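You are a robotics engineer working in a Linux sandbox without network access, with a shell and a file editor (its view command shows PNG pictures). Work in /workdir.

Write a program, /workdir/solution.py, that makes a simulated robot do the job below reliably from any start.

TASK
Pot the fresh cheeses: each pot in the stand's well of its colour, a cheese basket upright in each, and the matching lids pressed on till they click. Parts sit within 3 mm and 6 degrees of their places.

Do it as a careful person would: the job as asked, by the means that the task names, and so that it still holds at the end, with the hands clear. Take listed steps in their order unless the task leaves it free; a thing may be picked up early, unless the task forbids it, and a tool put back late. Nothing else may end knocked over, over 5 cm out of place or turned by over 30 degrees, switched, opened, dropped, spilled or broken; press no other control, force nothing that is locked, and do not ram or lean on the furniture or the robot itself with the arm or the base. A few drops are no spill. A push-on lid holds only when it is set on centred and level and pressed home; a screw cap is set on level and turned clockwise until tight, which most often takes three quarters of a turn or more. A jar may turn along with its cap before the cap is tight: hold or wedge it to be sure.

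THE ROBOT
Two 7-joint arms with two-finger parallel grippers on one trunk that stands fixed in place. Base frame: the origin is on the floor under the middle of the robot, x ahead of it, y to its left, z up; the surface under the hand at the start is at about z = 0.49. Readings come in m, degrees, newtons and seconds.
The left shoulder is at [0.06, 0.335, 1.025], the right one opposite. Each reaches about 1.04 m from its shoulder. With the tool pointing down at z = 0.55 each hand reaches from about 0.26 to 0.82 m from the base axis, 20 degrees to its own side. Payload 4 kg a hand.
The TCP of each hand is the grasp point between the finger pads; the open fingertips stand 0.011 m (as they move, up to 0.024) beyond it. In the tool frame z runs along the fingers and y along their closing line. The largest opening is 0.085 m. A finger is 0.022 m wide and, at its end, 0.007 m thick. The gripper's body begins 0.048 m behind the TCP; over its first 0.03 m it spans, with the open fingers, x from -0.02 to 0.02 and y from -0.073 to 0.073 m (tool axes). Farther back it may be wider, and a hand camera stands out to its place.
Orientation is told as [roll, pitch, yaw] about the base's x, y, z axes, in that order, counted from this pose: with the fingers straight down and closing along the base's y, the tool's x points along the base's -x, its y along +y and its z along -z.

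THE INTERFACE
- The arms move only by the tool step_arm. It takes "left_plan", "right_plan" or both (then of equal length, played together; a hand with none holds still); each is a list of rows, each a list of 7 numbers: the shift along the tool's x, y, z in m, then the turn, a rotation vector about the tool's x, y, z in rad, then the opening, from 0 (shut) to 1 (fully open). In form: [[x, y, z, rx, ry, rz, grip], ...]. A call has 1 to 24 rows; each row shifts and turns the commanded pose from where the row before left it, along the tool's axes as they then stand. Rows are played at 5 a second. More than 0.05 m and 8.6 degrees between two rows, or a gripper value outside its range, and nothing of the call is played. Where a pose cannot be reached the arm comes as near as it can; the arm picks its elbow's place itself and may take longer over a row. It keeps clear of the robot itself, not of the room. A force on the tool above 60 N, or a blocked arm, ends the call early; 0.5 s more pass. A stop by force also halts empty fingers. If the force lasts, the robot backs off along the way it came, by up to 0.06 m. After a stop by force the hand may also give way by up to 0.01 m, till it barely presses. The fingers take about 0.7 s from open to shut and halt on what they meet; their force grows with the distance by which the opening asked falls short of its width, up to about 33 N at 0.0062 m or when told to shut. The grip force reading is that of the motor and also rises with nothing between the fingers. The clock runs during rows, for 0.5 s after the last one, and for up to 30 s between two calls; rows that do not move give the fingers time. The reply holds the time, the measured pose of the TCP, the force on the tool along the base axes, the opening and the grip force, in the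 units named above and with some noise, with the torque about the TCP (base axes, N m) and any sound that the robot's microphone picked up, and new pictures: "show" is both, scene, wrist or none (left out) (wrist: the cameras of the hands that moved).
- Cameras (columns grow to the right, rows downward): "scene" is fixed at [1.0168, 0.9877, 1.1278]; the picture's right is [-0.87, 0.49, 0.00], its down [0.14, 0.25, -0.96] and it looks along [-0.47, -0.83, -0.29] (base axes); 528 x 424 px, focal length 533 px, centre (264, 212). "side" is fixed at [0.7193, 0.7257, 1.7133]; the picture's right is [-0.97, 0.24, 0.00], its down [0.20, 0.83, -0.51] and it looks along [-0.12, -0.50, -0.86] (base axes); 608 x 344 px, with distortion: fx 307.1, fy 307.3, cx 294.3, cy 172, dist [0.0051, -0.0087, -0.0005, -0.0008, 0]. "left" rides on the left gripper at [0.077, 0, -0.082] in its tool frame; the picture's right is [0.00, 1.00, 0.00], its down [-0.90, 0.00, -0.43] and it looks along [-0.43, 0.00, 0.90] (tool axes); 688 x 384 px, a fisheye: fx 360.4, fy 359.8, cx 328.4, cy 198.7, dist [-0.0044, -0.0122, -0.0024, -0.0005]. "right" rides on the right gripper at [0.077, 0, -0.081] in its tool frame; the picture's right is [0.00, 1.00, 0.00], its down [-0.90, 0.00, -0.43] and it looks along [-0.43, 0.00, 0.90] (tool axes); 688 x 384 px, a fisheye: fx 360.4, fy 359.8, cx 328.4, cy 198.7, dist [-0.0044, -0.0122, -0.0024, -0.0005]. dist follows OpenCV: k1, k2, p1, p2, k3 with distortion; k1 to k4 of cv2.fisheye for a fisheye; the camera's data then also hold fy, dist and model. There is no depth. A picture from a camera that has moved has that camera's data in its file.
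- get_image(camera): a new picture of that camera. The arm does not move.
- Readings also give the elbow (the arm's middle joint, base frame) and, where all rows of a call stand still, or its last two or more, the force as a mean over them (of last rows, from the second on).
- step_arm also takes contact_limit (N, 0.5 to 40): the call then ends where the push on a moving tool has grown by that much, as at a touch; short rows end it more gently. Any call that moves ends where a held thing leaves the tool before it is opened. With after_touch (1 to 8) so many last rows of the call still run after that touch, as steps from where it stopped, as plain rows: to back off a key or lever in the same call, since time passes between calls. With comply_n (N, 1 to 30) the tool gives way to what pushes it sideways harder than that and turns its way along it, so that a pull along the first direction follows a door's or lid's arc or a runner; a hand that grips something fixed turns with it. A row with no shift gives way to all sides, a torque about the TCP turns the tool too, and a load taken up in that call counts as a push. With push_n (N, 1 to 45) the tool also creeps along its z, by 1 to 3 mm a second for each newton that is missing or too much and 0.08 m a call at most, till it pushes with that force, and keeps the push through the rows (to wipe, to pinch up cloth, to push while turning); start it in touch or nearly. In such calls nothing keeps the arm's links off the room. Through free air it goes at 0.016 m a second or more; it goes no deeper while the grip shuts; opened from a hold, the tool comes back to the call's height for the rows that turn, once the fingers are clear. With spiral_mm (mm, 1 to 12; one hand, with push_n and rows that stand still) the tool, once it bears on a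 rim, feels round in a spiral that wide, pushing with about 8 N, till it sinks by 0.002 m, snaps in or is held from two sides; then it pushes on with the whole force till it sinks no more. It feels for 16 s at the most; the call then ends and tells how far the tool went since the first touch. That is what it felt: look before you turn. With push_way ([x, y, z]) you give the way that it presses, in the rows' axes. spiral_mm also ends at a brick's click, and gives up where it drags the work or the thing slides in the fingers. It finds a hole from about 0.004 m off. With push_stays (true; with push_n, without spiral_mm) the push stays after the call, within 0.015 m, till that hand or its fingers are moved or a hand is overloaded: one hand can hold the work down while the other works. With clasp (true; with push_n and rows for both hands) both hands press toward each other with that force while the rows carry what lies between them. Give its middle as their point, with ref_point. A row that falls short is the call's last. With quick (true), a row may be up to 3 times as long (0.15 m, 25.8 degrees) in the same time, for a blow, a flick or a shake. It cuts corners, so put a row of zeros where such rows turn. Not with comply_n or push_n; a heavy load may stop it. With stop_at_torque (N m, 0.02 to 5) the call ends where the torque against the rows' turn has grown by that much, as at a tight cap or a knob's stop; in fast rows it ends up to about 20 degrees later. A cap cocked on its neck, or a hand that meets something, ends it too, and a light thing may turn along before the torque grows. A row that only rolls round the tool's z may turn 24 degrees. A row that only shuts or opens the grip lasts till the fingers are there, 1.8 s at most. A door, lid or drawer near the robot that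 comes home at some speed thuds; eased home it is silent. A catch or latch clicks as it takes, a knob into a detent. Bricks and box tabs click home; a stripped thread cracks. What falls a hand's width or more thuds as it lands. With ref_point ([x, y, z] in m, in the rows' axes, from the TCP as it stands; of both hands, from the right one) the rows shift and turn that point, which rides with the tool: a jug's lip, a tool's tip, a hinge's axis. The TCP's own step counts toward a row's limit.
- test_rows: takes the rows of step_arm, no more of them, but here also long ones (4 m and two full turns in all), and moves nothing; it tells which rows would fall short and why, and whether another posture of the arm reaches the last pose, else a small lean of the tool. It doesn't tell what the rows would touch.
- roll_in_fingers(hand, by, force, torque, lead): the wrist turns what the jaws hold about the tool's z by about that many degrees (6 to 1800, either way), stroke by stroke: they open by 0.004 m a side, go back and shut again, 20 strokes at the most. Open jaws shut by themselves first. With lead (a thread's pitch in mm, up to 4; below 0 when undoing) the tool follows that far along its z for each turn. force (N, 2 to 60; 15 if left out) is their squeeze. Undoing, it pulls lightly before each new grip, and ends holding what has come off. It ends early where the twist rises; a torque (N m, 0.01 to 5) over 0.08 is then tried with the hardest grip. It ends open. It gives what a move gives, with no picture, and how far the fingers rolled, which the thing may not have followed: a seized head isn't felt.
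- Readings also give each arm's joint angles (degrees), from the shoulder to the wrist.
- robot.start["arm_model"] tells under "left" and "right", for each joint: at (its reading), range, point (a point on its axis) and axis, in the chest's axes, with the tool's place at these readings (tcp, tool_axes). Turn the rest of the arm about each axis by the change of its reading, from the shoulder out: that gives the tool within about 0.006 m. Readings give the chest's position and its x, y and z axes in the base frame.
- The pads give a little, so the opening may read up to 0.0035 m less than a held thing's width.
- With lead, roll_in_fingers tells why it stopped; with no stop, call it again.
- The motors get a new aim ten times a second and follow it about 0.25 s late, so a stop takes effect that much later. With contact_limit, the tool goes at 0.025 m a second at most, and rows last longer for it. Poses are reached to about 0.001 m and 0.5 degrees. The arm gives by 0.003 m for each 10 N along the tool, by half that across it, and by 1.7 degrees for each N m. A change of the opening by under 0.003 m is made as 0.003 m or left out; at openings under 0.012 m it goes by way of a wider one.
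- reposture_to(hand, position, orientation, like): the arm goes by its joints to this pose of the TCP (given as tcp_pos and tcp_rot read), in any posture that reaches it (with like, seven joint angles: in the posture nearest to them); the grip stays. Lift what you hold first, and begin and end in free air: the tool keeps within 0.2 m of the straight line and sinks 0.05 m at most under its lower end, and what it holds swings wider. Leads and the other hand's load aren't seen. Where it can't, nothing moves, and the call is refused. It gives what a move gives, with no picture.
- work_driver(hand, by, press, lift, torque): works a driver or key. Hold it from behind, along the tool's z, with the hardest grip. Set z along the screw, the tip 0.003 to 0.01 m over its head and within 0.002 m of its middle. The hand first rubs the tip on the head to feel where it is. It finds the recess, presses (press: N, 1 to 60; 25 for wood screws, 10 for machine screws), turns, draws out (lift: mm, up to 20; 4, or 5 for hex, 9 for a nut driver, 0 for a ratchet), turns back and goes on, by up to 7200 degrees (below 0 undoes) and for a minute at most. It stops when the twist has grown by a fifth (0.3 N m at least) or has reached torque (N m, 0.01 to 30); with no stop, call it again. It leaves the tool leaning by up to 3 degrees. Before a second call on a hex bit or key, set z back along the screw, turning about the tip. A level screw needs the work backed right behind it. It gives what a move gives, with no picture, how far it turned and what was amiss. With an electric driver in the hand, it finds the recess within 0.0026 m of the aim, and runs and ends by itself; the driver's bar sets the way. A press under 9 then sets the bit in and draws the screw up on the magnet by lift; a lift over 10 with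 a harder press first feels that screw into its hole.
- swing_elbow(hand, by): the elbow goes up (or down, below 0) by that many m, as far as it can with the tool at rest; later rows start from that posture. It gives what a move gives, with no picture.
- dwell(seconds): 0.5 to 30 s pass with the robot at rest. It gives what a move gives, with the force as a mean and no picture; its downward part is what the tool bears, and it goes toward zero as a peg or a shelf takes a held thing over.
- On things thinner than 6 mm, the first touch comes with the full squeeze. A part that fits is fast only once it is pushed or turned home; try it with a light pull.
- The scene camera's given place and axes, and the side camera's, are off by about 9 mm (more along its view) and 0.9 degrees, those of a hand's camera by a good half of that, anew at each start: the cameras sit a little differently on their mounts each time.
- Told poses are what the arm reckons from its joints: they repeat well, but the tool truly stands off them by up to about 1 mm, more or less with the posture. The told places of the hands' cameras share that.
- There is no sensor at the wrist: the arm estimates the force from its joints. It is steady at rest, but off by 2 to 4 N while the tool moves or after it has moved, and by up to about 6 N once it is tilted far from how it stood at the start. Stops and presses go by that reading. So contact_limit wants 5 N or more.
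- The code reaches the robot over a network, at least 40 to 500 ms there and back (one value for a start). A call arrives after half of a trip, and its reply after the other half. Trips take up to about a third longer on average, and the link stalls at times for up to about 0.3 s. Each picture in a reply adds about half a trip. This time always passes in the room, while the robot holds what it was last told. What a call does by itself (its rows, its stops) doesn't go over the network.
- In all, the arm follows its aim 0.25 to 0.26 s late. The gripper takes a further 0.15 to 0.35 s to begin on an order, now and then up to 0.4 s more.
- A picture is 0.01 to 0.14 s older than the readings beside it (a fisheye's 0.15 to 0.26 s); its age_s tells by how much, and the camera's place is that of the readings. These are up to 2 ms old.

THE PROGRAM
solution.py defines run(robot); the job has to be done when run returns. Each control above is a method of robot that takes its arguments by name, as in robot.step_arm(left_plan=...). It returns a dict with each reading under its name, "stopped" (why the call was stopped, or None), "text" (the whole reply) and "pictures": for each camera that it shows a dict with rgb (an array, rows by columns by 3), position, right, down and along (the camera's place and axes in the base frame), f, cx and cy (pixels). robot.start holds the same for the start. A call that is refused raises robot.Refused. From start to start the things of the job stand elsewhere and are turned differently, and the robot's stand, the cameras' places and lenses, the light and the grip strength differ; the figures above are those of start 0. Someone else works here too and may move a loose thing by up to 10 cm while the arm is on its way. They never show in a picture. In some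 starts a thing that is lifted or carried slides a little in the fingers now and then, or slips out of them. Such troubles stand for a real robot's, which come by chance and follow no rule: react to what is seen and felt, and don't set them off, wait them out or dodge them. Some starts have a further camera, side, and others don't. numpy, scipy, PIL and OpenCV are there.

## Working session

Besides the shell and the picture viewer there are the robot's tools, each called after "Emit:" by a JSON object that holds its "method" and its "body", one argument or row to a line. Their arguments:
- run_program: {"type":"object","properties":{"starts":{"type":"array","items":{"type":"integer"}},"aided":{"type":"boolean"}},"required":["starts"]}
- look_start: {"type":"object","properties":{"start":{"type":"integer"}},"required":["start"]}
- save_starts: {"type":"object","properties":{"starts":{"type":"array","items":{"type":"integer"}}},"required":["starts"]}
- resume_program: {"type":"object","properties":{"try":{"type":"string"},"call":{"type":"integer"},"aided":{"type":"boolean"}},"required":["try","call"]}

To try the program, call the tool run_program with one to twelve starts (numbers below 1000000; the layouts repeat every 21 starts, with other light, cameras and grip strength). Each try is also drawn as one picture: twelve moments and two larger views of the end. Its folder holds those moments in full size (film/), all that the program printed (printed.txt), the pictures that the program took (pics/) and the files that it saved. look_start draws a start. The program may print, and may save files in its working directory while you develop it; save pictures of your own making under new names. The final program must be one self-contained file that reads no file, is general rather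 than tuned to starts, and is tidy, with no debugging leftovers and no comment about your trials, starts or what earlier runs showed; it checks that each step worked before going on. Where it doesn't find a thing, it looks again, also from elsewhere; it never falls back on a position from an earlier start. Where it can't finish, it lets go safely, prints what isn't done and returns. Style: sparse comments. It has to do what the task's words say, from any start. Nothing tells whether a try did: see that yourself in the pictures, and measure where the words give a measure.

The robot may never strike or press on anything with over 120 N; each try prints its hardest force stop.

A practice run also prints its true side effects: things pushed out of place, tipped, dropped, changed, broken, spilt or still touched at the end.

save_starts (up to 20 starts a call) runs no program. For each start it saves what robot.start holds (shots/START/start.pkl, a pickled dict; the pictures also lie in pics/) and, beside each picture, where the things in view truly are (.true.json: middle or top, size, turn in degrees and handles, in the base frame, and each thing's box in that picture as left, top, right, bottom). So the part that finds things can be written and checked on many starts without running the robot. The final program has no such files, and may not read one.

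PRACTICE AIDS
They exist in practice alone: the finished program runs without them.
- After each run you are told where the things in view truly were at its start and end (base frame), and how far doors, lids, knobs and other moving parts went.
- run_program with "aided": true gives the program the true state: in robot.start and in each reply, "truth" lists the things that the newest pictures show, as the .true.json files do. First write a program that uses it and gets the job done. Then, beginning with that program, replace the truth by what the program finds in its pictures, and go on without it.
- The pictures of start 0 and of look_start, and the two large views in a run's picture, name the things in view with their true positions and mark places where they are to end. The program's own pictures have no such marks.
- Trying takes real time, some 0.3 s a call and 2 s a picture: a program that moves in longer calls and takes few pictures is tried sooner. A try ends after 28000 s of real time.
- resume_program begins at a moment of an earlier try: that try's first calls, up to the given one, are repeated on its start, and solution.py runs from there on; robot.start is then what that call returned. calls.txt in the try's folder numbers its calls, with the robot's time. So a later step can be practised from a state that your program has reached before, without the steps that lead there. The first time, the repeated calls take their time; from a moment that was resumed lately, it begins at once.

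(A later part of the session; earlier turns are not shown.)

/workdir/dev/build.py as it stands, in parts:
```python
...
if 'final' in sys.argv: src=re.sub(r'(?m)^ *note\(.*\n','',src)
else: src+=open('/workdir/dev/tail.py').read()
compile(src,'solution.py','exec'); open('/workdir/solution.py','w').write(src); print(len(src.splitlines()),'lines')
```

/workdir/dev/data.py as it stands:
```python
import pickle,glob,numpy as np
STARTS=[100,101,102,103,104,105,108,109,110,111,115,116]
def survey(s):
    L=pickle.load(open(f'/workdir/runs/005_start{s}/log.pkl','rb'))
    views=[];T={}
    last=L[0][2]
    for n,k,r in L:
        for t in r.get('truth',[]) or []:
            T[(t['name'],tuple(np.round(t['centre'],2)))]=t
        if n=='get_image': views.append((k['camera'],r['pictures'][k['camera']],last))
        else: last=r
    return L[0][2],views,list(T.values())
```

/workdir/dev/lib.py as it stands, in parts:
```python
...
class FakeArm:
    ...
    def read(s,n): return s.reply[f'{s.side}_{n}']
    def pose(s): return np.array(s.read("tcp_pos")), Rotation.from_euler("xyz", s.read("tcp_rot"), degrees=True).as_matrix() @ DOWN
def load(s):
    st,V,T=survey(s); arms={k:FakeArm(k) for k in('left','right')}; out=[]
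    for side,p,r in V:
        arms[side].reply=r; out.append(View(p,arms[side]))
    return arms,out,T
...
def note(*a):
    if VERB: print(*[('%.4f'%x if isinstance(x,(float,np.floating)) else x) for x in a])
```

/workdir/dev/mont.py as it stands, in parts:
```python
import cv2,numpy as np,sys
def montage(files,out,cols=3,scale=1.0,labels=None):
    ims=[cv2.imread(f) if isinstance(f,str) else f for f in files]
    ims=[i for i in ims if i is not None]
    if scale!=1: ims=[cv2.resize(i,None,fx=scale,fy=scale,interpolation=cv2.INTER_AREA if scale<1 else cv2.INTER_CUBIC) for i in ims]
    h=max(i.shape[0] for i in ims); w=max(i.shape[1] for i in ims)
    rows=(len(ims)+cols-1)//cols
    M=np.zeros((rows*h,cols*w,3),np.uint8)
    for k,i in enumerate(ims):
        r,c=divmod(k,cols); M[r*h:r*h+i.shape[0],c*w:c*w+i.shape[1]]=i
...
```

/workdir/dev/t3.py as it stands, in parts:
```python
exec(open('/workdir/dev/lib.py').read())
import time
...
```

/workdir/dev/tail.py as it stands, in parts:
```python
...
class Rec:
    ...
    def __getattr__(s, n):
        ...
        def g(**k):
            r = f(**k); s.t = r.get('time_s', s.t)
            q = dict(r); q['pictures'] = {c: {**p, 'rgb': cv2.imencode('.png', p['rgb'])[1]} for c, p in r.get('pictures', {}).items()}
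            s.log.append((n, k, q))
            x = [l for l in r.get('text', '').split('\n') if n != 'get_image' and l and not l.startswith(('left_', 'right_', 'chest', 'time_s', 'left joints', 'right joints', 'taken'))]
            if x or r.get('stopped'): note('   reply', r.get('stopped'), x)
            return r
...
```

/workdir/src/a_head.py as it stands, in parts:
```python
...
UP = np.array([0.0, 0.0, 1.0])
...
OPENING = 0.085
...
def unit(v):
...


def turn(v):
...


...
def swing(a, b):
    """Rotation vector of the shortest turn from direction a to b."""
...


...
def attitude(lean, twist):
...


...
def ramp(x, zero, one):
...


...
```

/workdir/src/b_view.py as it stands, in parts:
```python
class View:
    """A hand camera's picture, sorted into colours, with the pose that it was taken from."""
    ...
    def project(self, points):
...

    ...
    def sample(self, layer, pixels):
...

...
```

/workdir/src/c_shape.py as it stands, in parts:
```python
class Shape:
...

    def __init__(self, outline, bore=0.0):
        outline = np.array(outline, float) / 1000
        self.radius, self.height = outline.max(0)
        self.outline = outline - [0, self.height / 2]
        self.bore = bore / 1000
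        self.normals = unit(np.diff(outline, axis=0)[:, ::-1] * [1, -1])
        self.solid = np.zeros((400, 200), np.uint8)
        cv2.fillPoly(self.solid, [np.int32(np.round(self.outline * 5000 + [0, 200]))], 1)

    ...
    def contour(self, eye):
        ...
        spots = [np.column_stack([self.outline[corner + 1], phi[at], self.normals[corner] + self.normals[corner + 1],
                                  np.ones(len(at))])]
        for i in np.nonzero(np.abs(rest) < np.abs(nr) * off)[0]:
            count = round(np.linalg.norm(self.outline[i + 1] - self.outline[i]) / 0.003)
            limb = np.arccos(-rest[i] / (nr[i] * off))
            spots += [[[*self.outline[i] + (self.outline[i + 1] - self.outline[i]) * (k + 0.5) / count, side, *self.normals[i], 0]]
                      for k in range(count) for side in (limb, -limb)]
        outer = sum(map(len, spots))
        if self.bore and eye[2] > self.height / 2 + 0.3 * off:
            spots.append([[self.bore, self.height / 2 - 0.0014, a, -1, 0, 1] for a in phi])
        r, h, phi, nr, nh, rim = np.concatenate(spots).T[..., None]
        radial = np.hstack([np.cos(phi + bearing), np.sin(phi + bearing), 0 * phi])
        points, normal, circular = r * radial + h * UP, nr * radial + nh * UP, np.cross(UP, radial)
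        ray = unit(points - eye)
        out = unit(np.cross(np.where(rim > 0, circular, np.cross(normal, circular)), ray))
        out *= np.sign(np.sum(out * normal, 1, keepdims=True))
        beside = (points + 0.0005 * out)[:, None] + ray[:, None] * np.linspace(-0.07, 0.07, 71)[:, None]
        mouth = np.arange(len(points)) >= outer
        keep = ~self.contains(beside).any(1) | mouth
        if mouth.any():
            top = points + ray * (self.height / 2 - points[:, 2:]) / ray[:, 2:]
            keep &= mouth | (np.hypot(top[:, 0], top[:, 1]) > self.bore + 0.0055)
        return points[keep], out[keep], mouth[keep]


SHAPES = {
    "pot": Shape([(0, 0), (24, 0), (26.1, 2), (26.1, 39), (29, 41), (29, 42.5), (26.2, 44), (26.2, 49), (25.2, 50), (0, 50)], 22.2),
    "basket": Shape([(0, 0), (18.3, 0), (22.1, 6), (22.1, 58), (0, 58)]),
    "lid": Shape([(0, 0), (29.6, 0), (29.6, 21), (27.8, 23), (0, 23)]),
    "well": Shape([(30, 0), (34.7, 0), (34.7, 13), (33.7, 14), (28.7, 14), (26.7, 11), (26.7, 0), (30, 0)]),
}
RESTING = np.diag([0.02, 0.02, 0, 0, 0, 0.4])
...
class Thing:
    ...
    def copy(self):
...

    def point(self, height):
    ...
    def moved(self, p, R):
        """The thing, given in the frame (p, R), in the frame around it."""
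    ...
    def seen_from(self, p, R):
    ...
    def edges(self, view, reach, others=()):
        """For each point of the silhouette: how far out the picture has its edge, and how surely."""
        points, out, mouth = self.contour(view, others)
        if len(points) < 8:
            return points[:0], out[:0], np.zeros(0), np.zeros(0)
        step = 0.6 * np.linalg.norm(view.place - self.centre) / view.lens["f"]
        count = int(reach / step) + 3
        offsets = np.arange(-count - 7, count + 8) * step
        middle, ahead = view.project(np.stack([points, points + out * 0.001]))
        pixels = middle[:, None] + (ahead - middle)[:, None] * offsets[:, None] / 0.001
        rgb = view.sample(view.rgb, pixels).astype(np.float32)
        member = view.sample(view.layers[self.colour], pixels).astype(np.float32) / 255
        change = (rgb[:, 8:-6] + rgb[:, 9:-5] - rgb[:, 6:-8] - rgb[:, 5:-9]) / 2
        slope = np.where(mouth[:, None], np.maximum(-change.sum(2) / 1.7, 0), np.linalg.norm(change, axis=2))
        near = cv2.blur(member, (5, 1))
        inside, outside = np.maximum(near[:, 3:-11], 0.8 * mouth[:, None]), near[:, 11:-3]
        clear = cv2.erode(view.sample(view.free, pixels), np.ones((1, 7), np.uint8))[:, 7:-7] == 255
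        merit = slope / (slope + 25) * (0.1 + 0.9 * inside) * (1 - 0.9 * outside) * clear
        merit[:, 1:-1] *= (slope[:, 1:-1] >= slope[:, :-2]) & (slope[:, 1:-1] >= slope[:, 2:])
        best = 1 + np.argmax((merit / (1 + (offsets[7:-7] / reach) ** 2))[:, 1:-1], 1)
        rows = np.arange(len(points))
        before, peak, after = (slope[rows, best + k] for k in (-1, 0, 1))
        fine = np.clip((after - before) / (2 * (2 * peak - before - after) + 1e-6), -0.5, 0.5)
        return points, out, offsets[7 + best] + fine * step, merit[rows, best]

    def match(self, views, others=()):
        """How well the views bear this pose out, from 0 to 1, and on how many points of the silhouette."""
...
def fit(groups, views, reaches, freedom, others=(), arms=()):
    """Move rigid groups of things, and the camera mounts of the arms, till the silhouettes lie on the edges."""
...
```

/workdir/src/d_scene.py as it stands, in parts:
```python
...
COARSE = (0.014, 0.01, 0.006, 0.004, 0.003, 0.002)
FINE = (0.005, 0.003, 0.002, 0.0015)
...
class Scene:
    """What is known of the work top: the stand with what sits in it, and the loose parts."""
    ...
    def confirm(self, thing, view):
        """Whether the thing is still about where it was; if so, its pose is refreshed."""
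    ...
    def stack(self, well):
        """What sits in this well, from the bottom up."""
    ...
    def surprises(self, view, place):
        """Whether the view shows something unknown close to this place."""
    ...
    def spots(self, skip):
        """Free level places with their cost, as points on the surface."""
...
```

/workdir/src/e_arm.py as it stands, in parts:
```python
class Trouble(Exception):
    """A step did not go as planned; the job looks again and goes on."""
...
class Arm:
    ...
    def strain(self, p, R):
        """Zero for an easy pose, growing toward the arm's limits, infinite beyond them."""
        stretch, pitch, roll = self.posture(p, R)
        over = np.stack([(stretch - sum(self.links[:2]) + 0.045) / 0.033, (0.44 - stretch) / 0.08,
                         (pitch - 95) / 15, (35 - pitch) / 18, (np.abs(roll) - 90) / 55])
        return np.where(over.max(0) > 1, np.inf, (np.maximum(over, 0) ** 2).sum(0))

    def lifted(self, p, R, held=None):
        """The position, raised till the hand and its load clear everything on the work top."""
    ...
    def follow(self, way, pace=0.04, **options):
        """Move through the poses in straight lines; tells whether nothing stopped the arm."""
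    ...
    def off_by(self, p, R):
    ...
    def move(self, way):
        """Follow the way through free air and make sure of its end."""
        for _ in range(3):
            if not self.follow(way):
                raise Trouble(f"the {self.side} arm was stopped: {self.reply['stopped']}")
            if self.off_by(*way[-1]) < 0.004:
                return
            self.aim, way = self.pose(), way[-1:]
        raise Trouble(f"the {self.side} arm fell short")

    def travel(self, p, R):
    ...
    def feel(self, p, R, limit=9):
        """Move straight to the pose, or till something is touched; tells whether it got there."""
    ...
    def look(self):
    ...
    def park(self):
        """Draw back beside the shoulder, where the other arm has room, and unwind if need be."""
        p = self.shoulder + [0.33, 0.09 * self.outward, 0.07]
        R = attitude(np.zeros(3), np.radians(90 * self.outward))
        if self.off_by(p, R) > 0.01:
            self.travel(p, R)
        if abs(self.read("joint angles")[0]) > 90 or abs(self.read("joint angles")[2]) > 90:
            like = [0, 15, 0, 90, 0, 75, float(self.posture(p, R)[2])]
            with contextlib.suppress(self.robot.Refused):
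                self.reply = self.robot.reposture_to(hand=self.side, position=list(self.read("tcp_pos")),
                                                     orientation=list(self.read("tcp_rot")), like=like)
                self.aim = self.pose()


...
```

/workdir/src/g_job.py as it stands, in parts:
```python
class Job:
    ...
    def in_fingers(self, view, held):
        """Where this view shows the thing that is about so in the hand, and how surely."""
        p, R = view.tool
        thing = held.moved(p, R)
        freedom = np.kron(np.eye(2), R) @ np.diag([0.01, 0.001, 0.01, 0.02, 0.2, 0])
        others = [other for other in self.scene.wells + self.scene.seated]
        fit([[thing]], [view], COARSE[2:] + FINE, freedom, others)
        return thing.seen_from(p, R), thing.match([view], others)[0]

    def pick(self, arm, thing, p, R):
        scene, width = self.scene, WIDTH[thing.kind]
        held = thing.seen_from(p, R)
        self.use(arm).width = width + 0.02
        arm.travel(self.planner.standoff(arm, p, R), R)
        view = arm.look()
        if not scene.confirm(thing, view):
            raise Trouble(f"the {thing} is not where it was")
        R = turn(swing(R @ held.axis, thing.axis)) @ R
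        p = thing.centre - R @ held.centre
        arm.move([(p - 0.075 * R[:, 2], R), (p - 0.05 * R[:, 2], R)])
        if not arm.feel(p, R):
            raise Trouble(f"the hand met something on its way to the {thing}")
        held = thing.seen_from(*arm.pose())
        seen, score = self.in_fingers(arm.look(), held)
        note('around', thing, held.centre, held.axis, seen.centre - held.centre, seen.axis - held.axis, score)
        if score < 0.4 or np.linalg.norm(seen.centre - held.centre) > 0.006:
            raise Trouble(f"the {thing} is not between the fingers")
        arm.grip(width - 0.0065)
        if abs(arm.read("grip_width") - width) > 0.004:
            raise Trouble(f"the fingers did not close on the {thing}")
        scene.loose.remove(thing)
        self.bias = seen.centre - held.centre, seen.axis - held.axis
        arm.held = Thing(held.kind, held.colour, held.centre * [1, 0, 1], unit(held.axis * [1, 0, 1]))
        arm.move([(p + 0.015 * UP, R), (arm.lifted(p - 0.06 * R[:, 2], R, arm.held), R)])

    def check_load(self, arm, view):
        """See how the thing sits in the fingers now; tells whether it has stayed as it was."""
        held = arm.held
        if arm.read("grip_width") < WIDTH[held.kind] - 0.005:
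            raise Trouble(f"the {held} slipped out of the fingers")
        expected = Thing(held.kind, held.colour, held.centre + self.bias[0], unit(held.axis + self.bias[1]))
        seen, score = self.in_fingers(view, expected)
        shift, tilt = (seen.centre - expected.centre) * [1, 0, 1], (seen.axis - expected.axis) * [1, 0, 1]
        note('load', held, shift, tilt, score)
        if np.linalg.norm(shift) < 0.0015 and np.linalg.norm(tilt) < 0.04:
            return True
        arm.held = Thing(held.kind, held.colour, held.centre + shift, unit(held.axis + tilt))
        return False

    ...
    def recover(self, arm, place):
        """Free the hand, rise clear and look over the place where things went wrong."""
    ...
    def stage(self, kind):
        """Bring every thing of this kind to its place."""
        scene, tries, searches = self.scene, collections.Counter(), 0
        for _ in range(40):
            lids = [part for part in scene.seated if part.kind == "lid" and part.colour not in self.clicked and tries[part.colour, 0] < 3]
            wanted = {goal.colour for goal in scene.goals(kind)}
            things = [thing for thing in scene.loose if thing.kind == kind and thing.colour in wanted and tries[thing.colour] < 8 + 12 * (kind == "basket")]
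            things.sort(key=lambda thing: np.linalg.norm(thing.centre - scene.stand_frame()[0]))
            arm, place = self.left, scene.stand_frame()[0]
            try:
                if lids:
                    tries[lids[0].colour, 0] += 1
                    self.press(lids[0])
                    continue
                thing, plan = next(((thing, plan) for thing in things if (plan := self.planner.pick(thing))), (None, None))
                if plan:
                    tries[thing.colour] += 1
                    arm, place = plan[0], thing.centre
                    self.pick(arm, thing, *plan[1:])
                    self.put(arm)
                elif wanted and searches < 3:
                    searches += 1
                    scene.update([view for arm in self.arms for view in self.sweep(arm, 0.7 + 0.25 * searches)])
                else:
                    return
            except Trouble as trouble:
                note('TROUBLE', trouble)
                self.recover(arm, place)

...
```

```bash
cd /workdir && cut -c1-300 runs/006_start10/notes.txt | grep -v ' try ' | head -80
```

```text
[33 64] calibrated [array([ 0.0035, -0.0003,  0.0016, -0.0031, -0.0088,  0.0084]), array([ 0.0008,  0.0055, -0.007 , -0.01  ,  0.0015,  0.0033])] 0.7834
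[33 64] pick green pot 4.5800
[36 86] confirm green pot [-0.0004  0.0002  0.    ] 0.8576 87
[39 91] around green pot [-0.012   0.0004  0.0205] [ 0.7082  0.0037 -0.706 ] [ 0.0015  0.0003 -0.0017] [-0.0041  0.0011 -0.0041] 0.9357
[41 95] put green pot [ 0.38   -0.06    0.7944] [-0. -0.  1.] 4.5831 None
[43 99] load green pot [-0.0005  0.      0.0007] [-0.0074  0.     -0.0073] 0.9040
[46 104] lowered [ 0.     -0.0003 -0.    ] 0.0006 [1.3, 0.0, 4.9] None 
[49 107] confirm green pot [ 0.0017 -0.0011  0.    ] 0.7478 85
[49 107] pick blue pot 0.0000
[51 111] confirm blue pot [-0.0003 -0.0005  0.    ] 0.8484 85
[54 115] around blue pot [0.0001 0.0005 0.0246] [ 0.0017  0.007  -1.    ] [ 0.0005  0.0001 -0.001 ] [0.0107 0.0014 0.0001] 0.7780
[56 119] put blue pot [0.5646 0.181  0.8224] [ 0. -0.  1.] 0.0000 blue well
[58 123] load blue pot [-0.0004  0.      0.0008] [0.0044 0.     0.0001] 0.8416
[58 123] stand [-0.0001  0.0001  0.    ] [0.7904 0.     0.8116 0.7089] [112.   0. 112.  69.]
[61 128] lowered [ 0.0003  0.     -0.    ] 0.0004 [-2.0, -1.4, 4.1] None 
[64 131] stand [ 0.0004 -0.      0.    ] [0.5197 0.8419 0.7864 0.7795] [ 39. 108. 112.  63.]
[64 131] seated blue pot [ 0.0003 -0.0001  0.    ] 0.8835 52
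[64 131] pick red pot 3.1659
[66 140]    reply None ['right hand out of reach, approached as far as the arm can: row 21 (row 21: the arm would meet the other arm; short by 0.036 m and 4.0 degrees)']
[67 141]    reply None ['right hand out of reach, approached as far as the arm can: row 1 (row 1: the arm would meet the other arm; short by 0.036 m and 4.0 degrees)']
[68 142]    reply None ['right hand out of reach, approached as far as the arm can: row 1 (row 1: the arm would meet the other arm; short by 0.036 m and 4.0 degrees)']
[68 142] TROUBLE the right arm fell short
[76 154] stand [-0.0008 -0.      0.    ] [0.7394 0.8759 0.6671 0.8738] [ 81. 222. 102. 202.]
[76 154] update blue lid 0.0000 0
[76 154] update red lid 0.0000 0
[76 154] update red pot 0.6503 272
[76 154] update yellow lid 0.0000 0
[76 154] update yellow pot 0.8383 98
[76 154] update green lid 0.7202 46
[76 154] update basket 0.0000 0
[76 154] update basket 0.8401 162
[76 154] update basket 0.0000 0
[76 154] update basket 0.0000 0
[76 154] update green pot 0.0000 0
[76 154] update blue pot 0.7352 67
[76 154] pick red pot 3.1659
[77 158]    reply None ['right hand out of reach, approached as far as the arm can: row 11 (row 11: the arm would meet the other arm; short by 0.009 m and 7.0 degrees)']
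[78 158]    reply None ['right hand out of reach, approached as far as the arm can: row 1 (row 1: the arm would meet the other arm; short by 0.009 m and 7.0 degrees)']
[79 159]    reply None ['right hand out of reach, approached as far as the arm can: row 1 (row 1: the arm would meet the other arm; short by 0.009 m and 7.0 degrees)']
[79 159] TROUBLE the right arm fell short
[81 161]    reply None ['right hand out of reach, approached as far as the arm can: row 1 (row 1: the arm would meet the other arm; short by 0.025 m and 0.0 degrees)']
[82 162]    reply None ['right hand out of reach, approached as far as the arm can: row 1 (row 1: the arm would meet the other arm; short by 0.025 m and 0.0 degrees)']
[83 163]    reply None ['right hand out of reach, approached as far as the arm can: row 1 (row 1: the arm would meet the other arm; short by 0.025 m and 0.0 degrees)']
[83 163] Traceback (most recent call last):
  File "solution.py", line 1101, in stage
    self.pick(arm, thing, *plan[1:])
    ~~~~~~~~~^^^^^^^^^^^^^^^^^^^^^^^
  File "solution.py", line 943, in pick
    arm.travel(self.planner.standoff(arm, p, R), R)
    ~~~~~~~~~~^^^^^^^^^^^^^^^^^^^^^^^^^^^^^^^^^^^^^
  File "solution.py", line 696, in travel
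    self.move([(self.lifted(*pose, self.held), pose[1]) for pose in way] + [(p, R)])
    ~~~~~~~~~^^^^^^^^^^^^^^^^^^^^^^^^^^^^^^^^^^^^^^^^^^^^^^^^^^^^^^^^^^^^^^^^^^^^^^^
  File "solution.py", line 682, in move
    raise Trouble(f"the {self.side} arm fell short")
<run_path>.Trouble: the right arm fell short

During handling of the above exception, another exception occurred:

Traceback (most recent call last):
  File "solution.py", line 1150, in run
    try: _run(r)
         ~~~~^^^
  File "solution.py", line 1122, in run
    job.stage(kind)
    ~~~~~~~~~^^^^^^
  File "solution.py", line 1110, in stage
    self.recover(arm, place)
    ~~~~~~~~~~~~^^^^^^^^^^^^
  File "solution.py", line 1079, in recover
    arm.move([(arm.lifted(p - 0.05 * R[:, 2], R), R)])
    ~~~~~~~~^^^^^^^^^^^^^^^^^^^^^^^^^^^^^^^^^^^^^^^^^^
  File "solution.py", line 682, in move
    raise Trouble(f"the {self.side} arm fell short")
<run_path>.Trouble: the right arm fell short

[83 163] real 222 cpu 17
```

View /workdir/runs/006_start16/film.png

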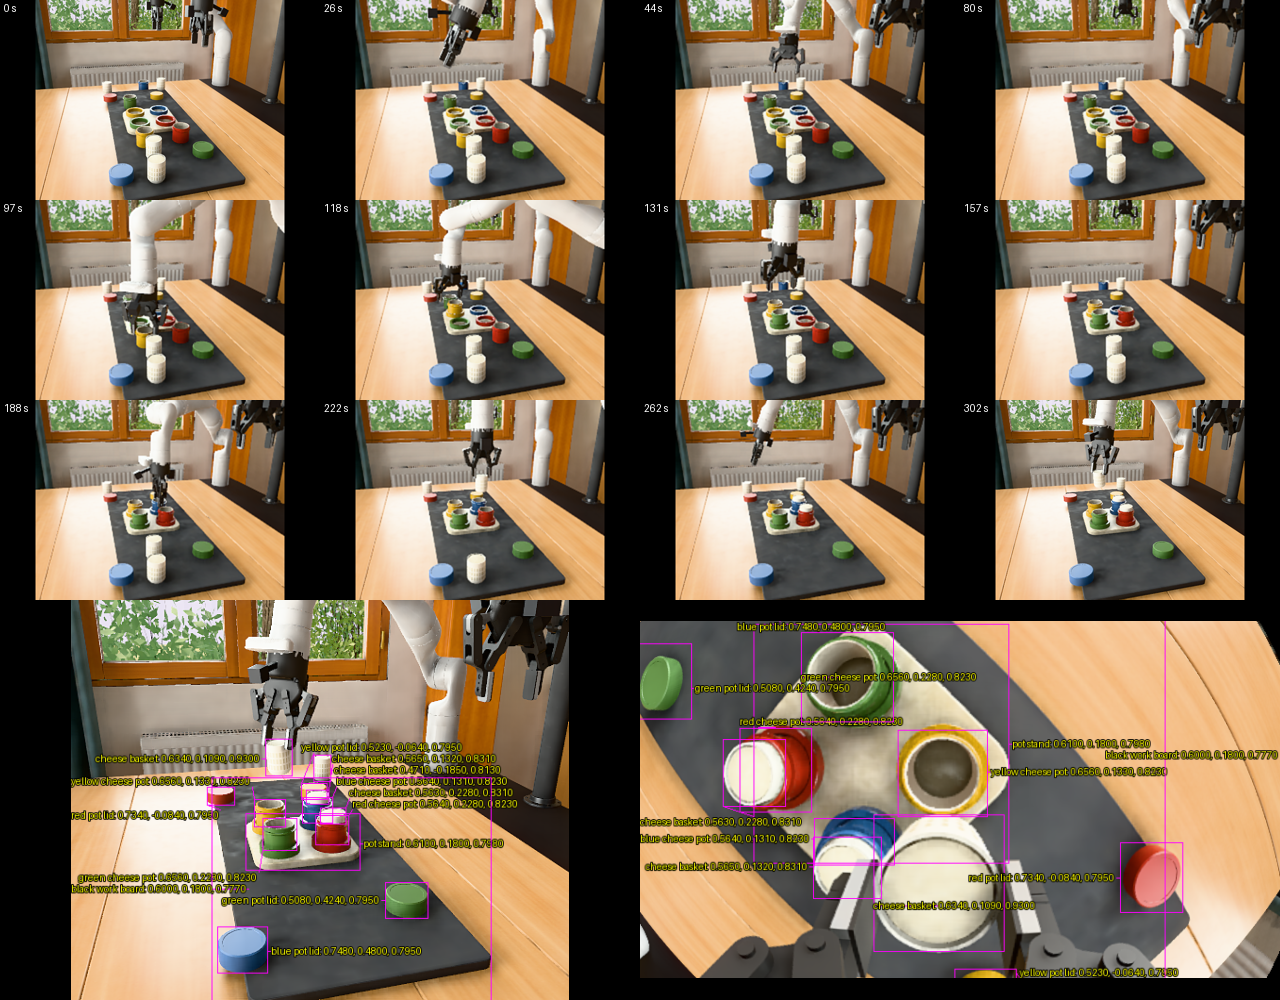

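```bash
cd /workdir && cat >> dev/lib.py <<'E'
import re
class Run:
    """A logged try: views by call number, with the mounts that its notes give."""
    def __init__(s,name):
        s.dir=glob.glob(f'/workdir/runs/{name}*')[0]; s.log=pickle.load(open(s.dir+'/log.pkl','rb')); s.notes=open(s.dir+'/notes.txt').read()
        s.arms={k:FakeArm(k) for k in('left','right')}
        m=re.search(r'calibrated \[array\((\[.*?\])\), array\((\[.*?\])\)\] ([\d.]+)',s.notes)
        if m: s.arms['left'].mount=np.array(eval(m[1])); s.arms['right'].mount=np.array(eval(m[2])); s.board=float(m[3])
    def reply(s,i):
        while 'left_tcp_pos' not in s.log[i][2]: i-=1
        return s.log[i][2]
    def view(s,i):
        n,k,r=s.log[i]; side=k['camera']; p=dict(r['pictures'][side]); p['rgb']=cv2.imdecode(p['rgb'],1)
        s.arms[side].reply=s.reply(i); return View(p,s.arms[side])
    def pics(s): return [i for i,(n,k,r) in enumerate(s.log) if n=='get_image']
    def truth(s,i): return s.log[i][2].get('truth')
E
cat > dev/v.py <<'E'
exec(open('/workdir/dev/lib.py').read())
r=Run(sys.argv[1]); ims=[]
for i in map(int,sys.argv[2:]):
    im=r.view(i).rgb[...,::-1].copy(); cv2.putText(im,str(i),(5,25),0,.8,(0,0,255),2); ims.append(im)
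montage(ims,'v/a.png',2 if len(ims)<7 else 3)
E
python3 dev/v.py 006_start16 151 155 86 90 105 44; python3 - <<'E'
exec(open('/workdir/dev/lib.py').read())
r=Run('006_start16'); print(r.truth(155)[:3])
E
```

```text
[{'name': 'pot stand', 'centre': [0.61, 0.18, 0.798], 'size': [0.188, 0.184, 0.028], 'yaw': -90.0, 'tilt': 0, 'foot_top_z': [0.784, 0.812]}, {'name': 'red cheese pot', 'centre': [0.564, 0.228, 0.823], 'size': [0.058, 0.057, 0.05], 'yaw': 180.0, 'tilt': 0, 'foot_top_z': [0.798, 0.848]}, {'name': 'cheese basket', 'centre': [0.563, 0.228, 0.831], 'size': [0.044, 0.044, 0.058], 'yaw': 71.0, 'tilt': 0, 'foot_top_z': [0.802, 0.86]}]
```

View /workdir/v/a.png

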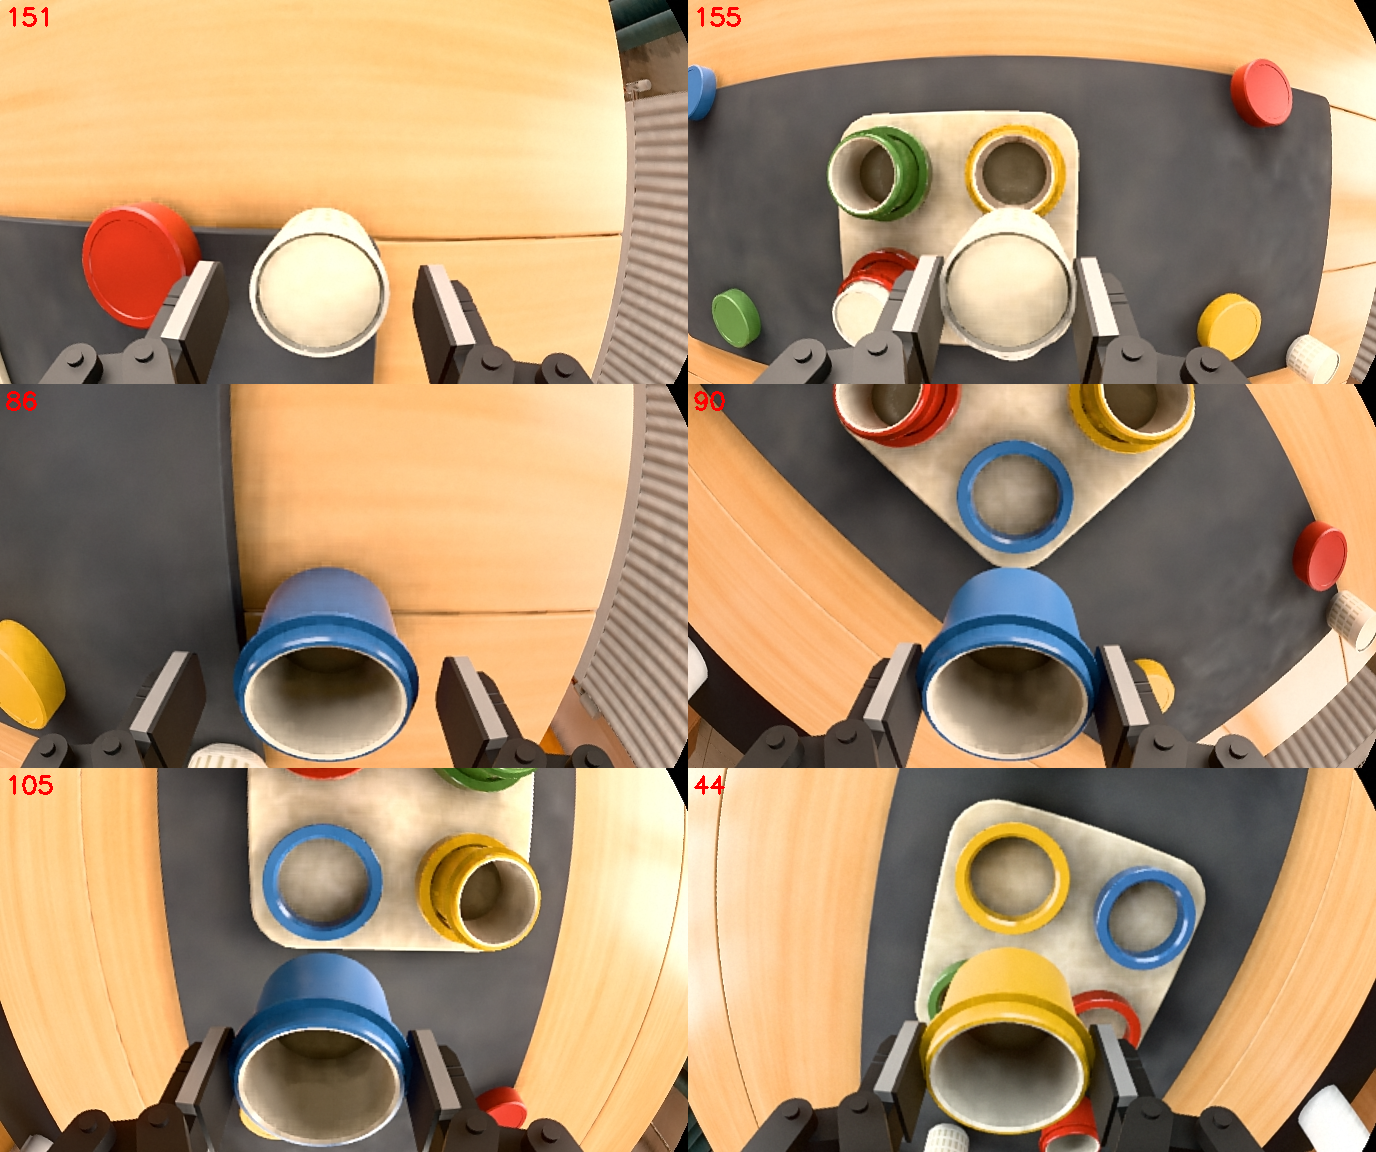

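```bash
cd /workdir && cat > dev/t4.py <<'E'
exec(open('/workdir/dev/lib.py').read())
r=Run('006_start16'); ims=[]
for i,c in ((151,(0.741,-0.173)),(119,(0.65,0.408)),(135,(0.666,0.503)),(116,(0.65,0.408)),(148,(0.741,-0.173)),(132,(0.666,0.503))):
    v=r.view(i); t=Thing('basket','white',[*c,0.813]); fit([[t]],[v],FINE,RESTING)
    g=np.arange(-0.028,0.028,0.000125); X=t.point(0.058)+np.stack([*np.meshgrid(g,g),np.zeros((len(g),len(g)))],-1)
    im=v.sample(v.rgb,v.project(X))[...,::-1].copy()
    for rad in (20.0,22.1): 
        for a in range(0,360,10): cv2.circle(im,(int(224+rad*8*np.cos(np.radians(a))),int(224+rad*8*np.sin(np.radians(a)))),1,(255,0,255),-1)
    d=unit((v.place-t.centre)*[1,1,0]); cv2.line(im,(224,224),(int(224+60*d[0]),int(224+60*d[1])),(0,0,255),2)
    ims.append(im)
montage(ims,'v/a.png',3)
E
python3 dev/t4.py
```

```text
(no output)
```

View /workdir/v/a.png

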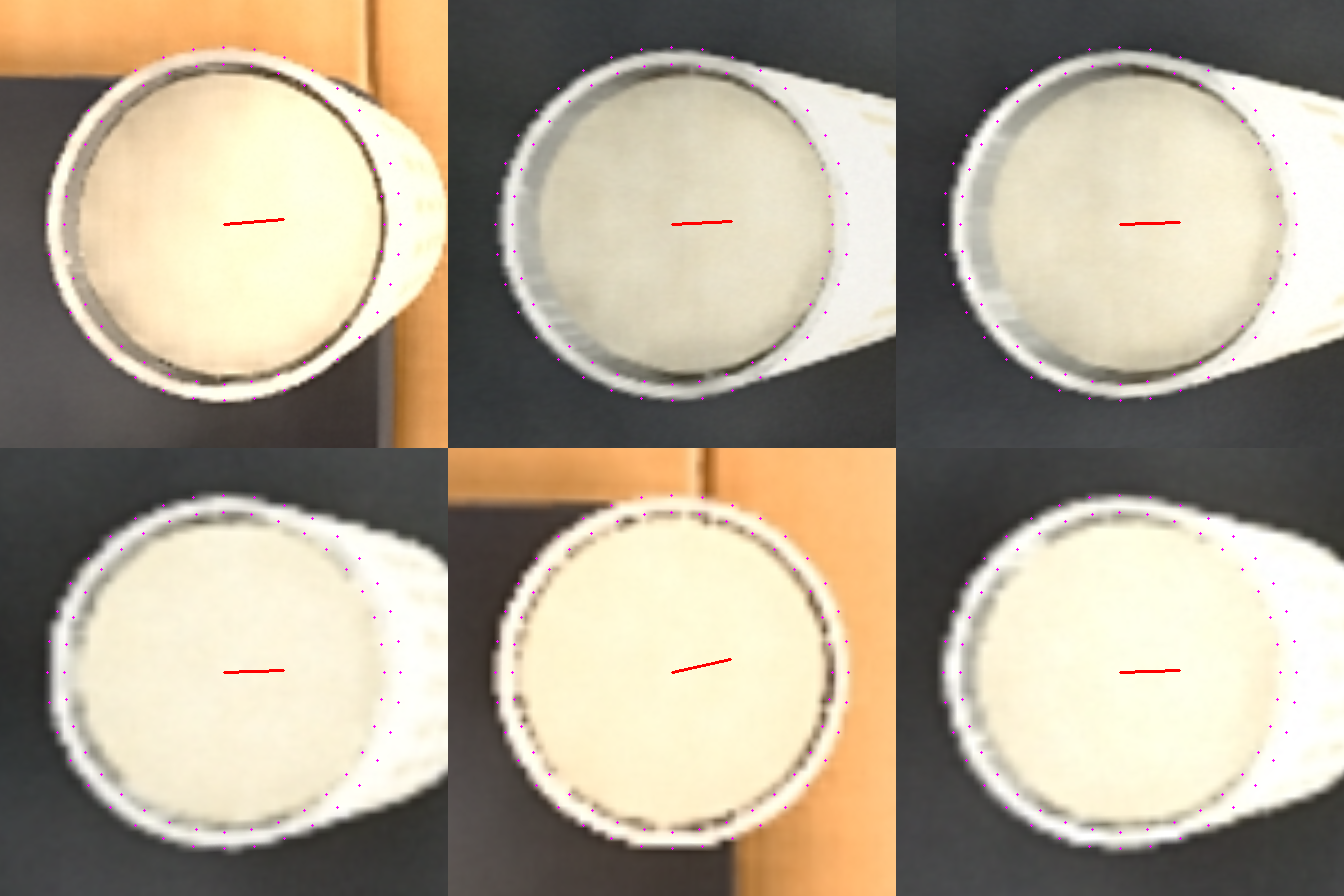

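View /workdir/start0/pics/000_side.png

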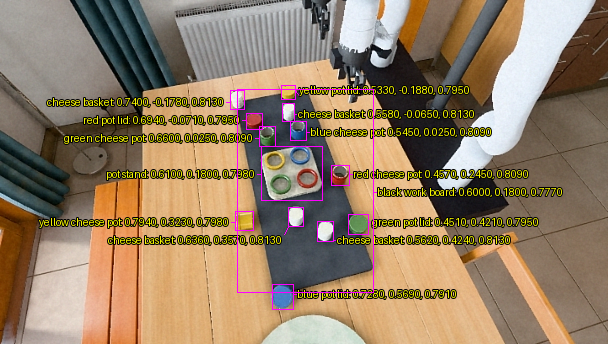

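```bash
cd /workdir && python3 - <<'E'
import re
def sub(f,a,b,n=1):
    s=open(f).read(); assert s.count(a)>=1,(f,a); assert n==0 or s.count(a)==n,(f,a,s.count(a)); open(f,'w').write(s.replace(a,b))
f='src/c_shape.py'
sub(f,'''    def __init__(self, outline, bore=0.0):''','''    def __init__(self, outline, mouth=(0, 0), legible=0.0):''')
sub(f,'''        self.bore = bore / 1000
''','''        self.mouth, self.legible = np.array(mouth) / 1000 - [0, self.height / 2], legible
''')
sub(f,'''        if self.bore and eye[2] > self.height / 2 + 0.3 * off:
            spots.append([[self.bore, self.height / 2 - 0.0014, a, -1, 0, 1] for a in phi])''','''        if np.linalg.norm(eye) < self.legible and eye[2] > self.height / 2 + 0.3 * off:
            spots.append([[*self.mouth, a, -1, 0, 1] for a in phi])''')
sub(f,'''        if mouth.any():
            top = points + ray * (self.height / 2 - points[:, 2:]) / ray[:, 2:]
            keep &= mouth | (np.hypot(top[:, 0], top[:, 1]) > self.bore + 0.0055)''','''        if mouth.any() and self is SHAPES["pot"]:
            # The pot's glaze is too thin at its lip to give an edge.
            top = points + ray * (self.height / 2 - points[:, 2:]) / ray[:, 2:]
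            keep &= mouth | (np.hypot(top[:, 0], top[:, 1]) > self.mouth[0] + 0.0055)''')
sub(f,'''(0, 50)], 22.2),''','''(0, 50)],
                 mouth=(22.2, 48.6), legible=1.0),''')
sub(f,'''(22.1, 58), (0, 58)]),''','''(22.1, 58), (0, 58)], mouth=(20.2, 58), legible=0.17),''')
sub(f,'''0.8 * mouth[:, None]), near[:, 11:-3]''','''0.8 * mouth[:, None]), near[:, 11:-3] * ~mouth[:, None]''')
f='src/e_arm.py'
sub(f,'''(np.abs(roll) - 90) / 55])''','''(np.abs(roll) - 90) / 55,
                         (-self.outward * p[..., 1] - 0.16) / 0.15 + 0 * pitch])''')
sub(f,'''            if self.off_by(*way[-1]) < 0.004:
                return
            self.aim, way = self.pose(), way[-1:]''','''            self.aim, way = self.pose(), way[-1:]
            if self.off_by(*way[0]) < 0.004:
                return''')
sub(f,'''        p = self.shoulder + [0.33, 0.09 * self.outward, 0.07]
        R = attitude(np.zeros(3), np.radians(90 * self.outward))''','''        p, R = self.shoulder + [0.3, 0.135 * self.outward, 0.1], attitude(np.zeros(3), np.pi)''')
f='src/g_job.py'
sub(f,'''        thing = held.moved(p, R)
        freedom = np.kron(np.eye(2), R) @ np.diag([0.01, 0.001, 0.01, 0.02, 0.2, 0])
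        others = [other for other in self.scene.wells + self.scene.seated]
        fit([[thing]], [view], COARSE[2:] + FINE, freedom, others)
        return thing.seen_from(p, R), thing.match([view], others)[0]''','''        freedom = np.kron(np.eye(2), R) @ np.diag([0.01, 0.001, 0.01, 0.02, 0.2, 0])
        others, options = self.scene.wells + self.scene.seated, []
        for drop, reaches in ((0, FINE[2:]), (0, FINE), (0.004, FINE), (0.008, COARSE[2:]), (0.014, COARSE[2:])):
            thing = held.moved(p - drop * UP, R)
            fit([[thing]], [view], reaches, freedom, others)
            seen = thing.seen_from(p, R)
            options.append((seen, thing.match([view], others)[0], 0.1 * ramp(np.linalg.norm(seen.centre - held.centre), 0.001, 0.003)))
        return max(options, key=lambda option: option[1] - option[2])[:2]''')
sub(f,'''        view = arm.look()
        if not scene.confirm(thing, view):
            raise Trouble(f"the {thing} is not where it was")
        R = turn(swing(R @ held.axis, thing.axis)) @ R
        p = thing.centre - R @ held.centre
        arm.move([(p - 0.075 * R[:, 2], R), (p - 0.05 * R[:, 2], R)])
        if not arm.feel(p, R):''','''        for near in (True, False):
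            view = arm.look()
            if not scene.confirm(thing, view):
                raise Trouble(f"the {thing} is not where it was")
            note('surprises', scene.surprises(view, thing.centre))
            R = turn(swing(R @ held.axis, thing.axis)) @ R
            p = thing.centre - R @ held.centre
            if near:
                arm.move([(p - 0.075 * R[:, 2], R), (p - 0.04 * R[:, 2], R)])
        if not arm.follow([(p - 0.033 * R[:, 2], R), (p, R)], pace=0.01, contact_limit=9):''')
sub(f,'''        note('load', held, shift, tilt, score)''','''        note('load', held, shift, tilt, score, arm.read("grip_width"), held.centre, held.axis)''')
sub(f,'''        arm.move([(arm.lifted(p - 0.05 * R[:, 2], R), R)])
        arm.width = OPENING''','''        arm.follow([(arm.lifted(p - 0.05 * R[:, 2], R), R)])
        arm.aim, arm.width = arm.pose(), OPENING''')
sub(f,'''        scene, tries, searches = self.scene, collections.Counter(), 0
        for _ in range(40):
''','''        scene, tries, searches, upset = self.scene, collections.Counter(), 0, False
        for _ in range(50):
            try:
                if upset:
                    upset = False
                    self.recover(arm, place)
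            except Trouble as trouble:
                note('TROUBLE in recovery', trouble)
                upset = bool(arm.held)
                if upset:
                    return
''')
sub(f,'''                note('TROUBLE', trouble)
                self.recover(arm, place)''','''                note('TROUBLE', trouble)
                upset = True''')
sub(f,'''                    arm, place = plan[0], thing.centre
                    self.pick(arm, thing, *plan[1:])
''','''                    arm, place = plan[0], thing.centre
                    self.planner.failed.append((arm.side, *plan[1:]))
                    self.pick(arm, thing, *plan[1:])
                    self.planner.failed.pop()
''')
sub('dev/tail.py',"if x or r.get('stopped'): note('   reply', r.get('stopped'), x)","if x or r.get('stopped'): note('   reply', [l[:150] for l in x])")
E
cat > dev/t5.py <<'E'
exec(open('/workdir/dev/lib.py').read())
r=Run('006_start16'); j=Job.__new__(Job); j.scene=Scene([])
for (a,bs,kind,col,c,ax) in ((151,(155,157,159,161),'basket','white',[-0.0081,0,0.0382],[0.342,0,-0.9397]),(86,(90,93,99,105,107),'pot','blue',[-0.0013,0.0017,0.0263],[0,0,-1]),(119,(123,),'basket','white',[0,0,0.0418],[0,0,-1])):
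    h=Thing(kind,col,c,ax); s,sc=j.in_fingers(r.view(a),h); print(kind,(s.centre-h.centre)*1000,s.axis-h.axis,round(sc,2)); s.centre[1]=0
    for b in bs:
        t,sc=j.in_fingers(r.view(b),s); print('   ',b,(t.centre-s.centre)*1000,t.axis-s.axis,round(sc,2))
E
python3 dev/t5.py; python3 dev/t3.py; python3 dev/build.py
```

```text
basket [ 0.399 -0.09  -0.338] [ 0.001 -0.003  0.   ] 0.96
    155 [0.321 0.001 0.037] [ 0.001 -0.001  0.   ] 0.55
    157 [-0.181  0.153  0.328] [ 0.004 -0.001  0.001] 0.87
    159 [0.088 0.006 0.112] [ 0.002 -0.001  0.001] 0.54
    161 [ 0.067 -0.11   0.302] [ 0.001 -0.003  0.   ] 0.88
pot [ 0.478 -0.008 -1.463] [ 0.022 -0.003  0.   ] 0.69
    90 [-0.306 -0.043  0.12 ] [-0.002 -0.    -0.   ] 0.85
    93 [-0.049  0.059  0.034] [ 0.    -0.001  0.   ] 0.84
    99 [-0.002 -0.126  0.091] [ 0.014 -0.001  0.   ] 0.88
    105 [-0.657  0.022 -0.094] [0.02  0.002 0.001] 0.87
    107 [-0.423 -0.097 -0.433] [0.02  0.001 0.001] 0.86
basket [-0.573 -0.756  0.697] [0.003 0.005 0.   ] 0.96
    123 [0.403 0.013 0.557] [0.001 0.004 0.   ] 0.78
== 100 16 12 moves 1.0
== 101 17 14 moves 1.0
== 102 18 15 moves 1.3
== 103 19 14 moves 1.1
== 104 20 15 moves 1.4
== 105 0 14 moves 1.2
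== 108 3 14 moves 1.0
== 109 4 15 moves 1.2
== 110 5 13 moves 0.9
== 111 6 15 moves 1.2
== 115 10 17 moves 1.4
== 116 11 14 moves 1.1
1172 lines
```

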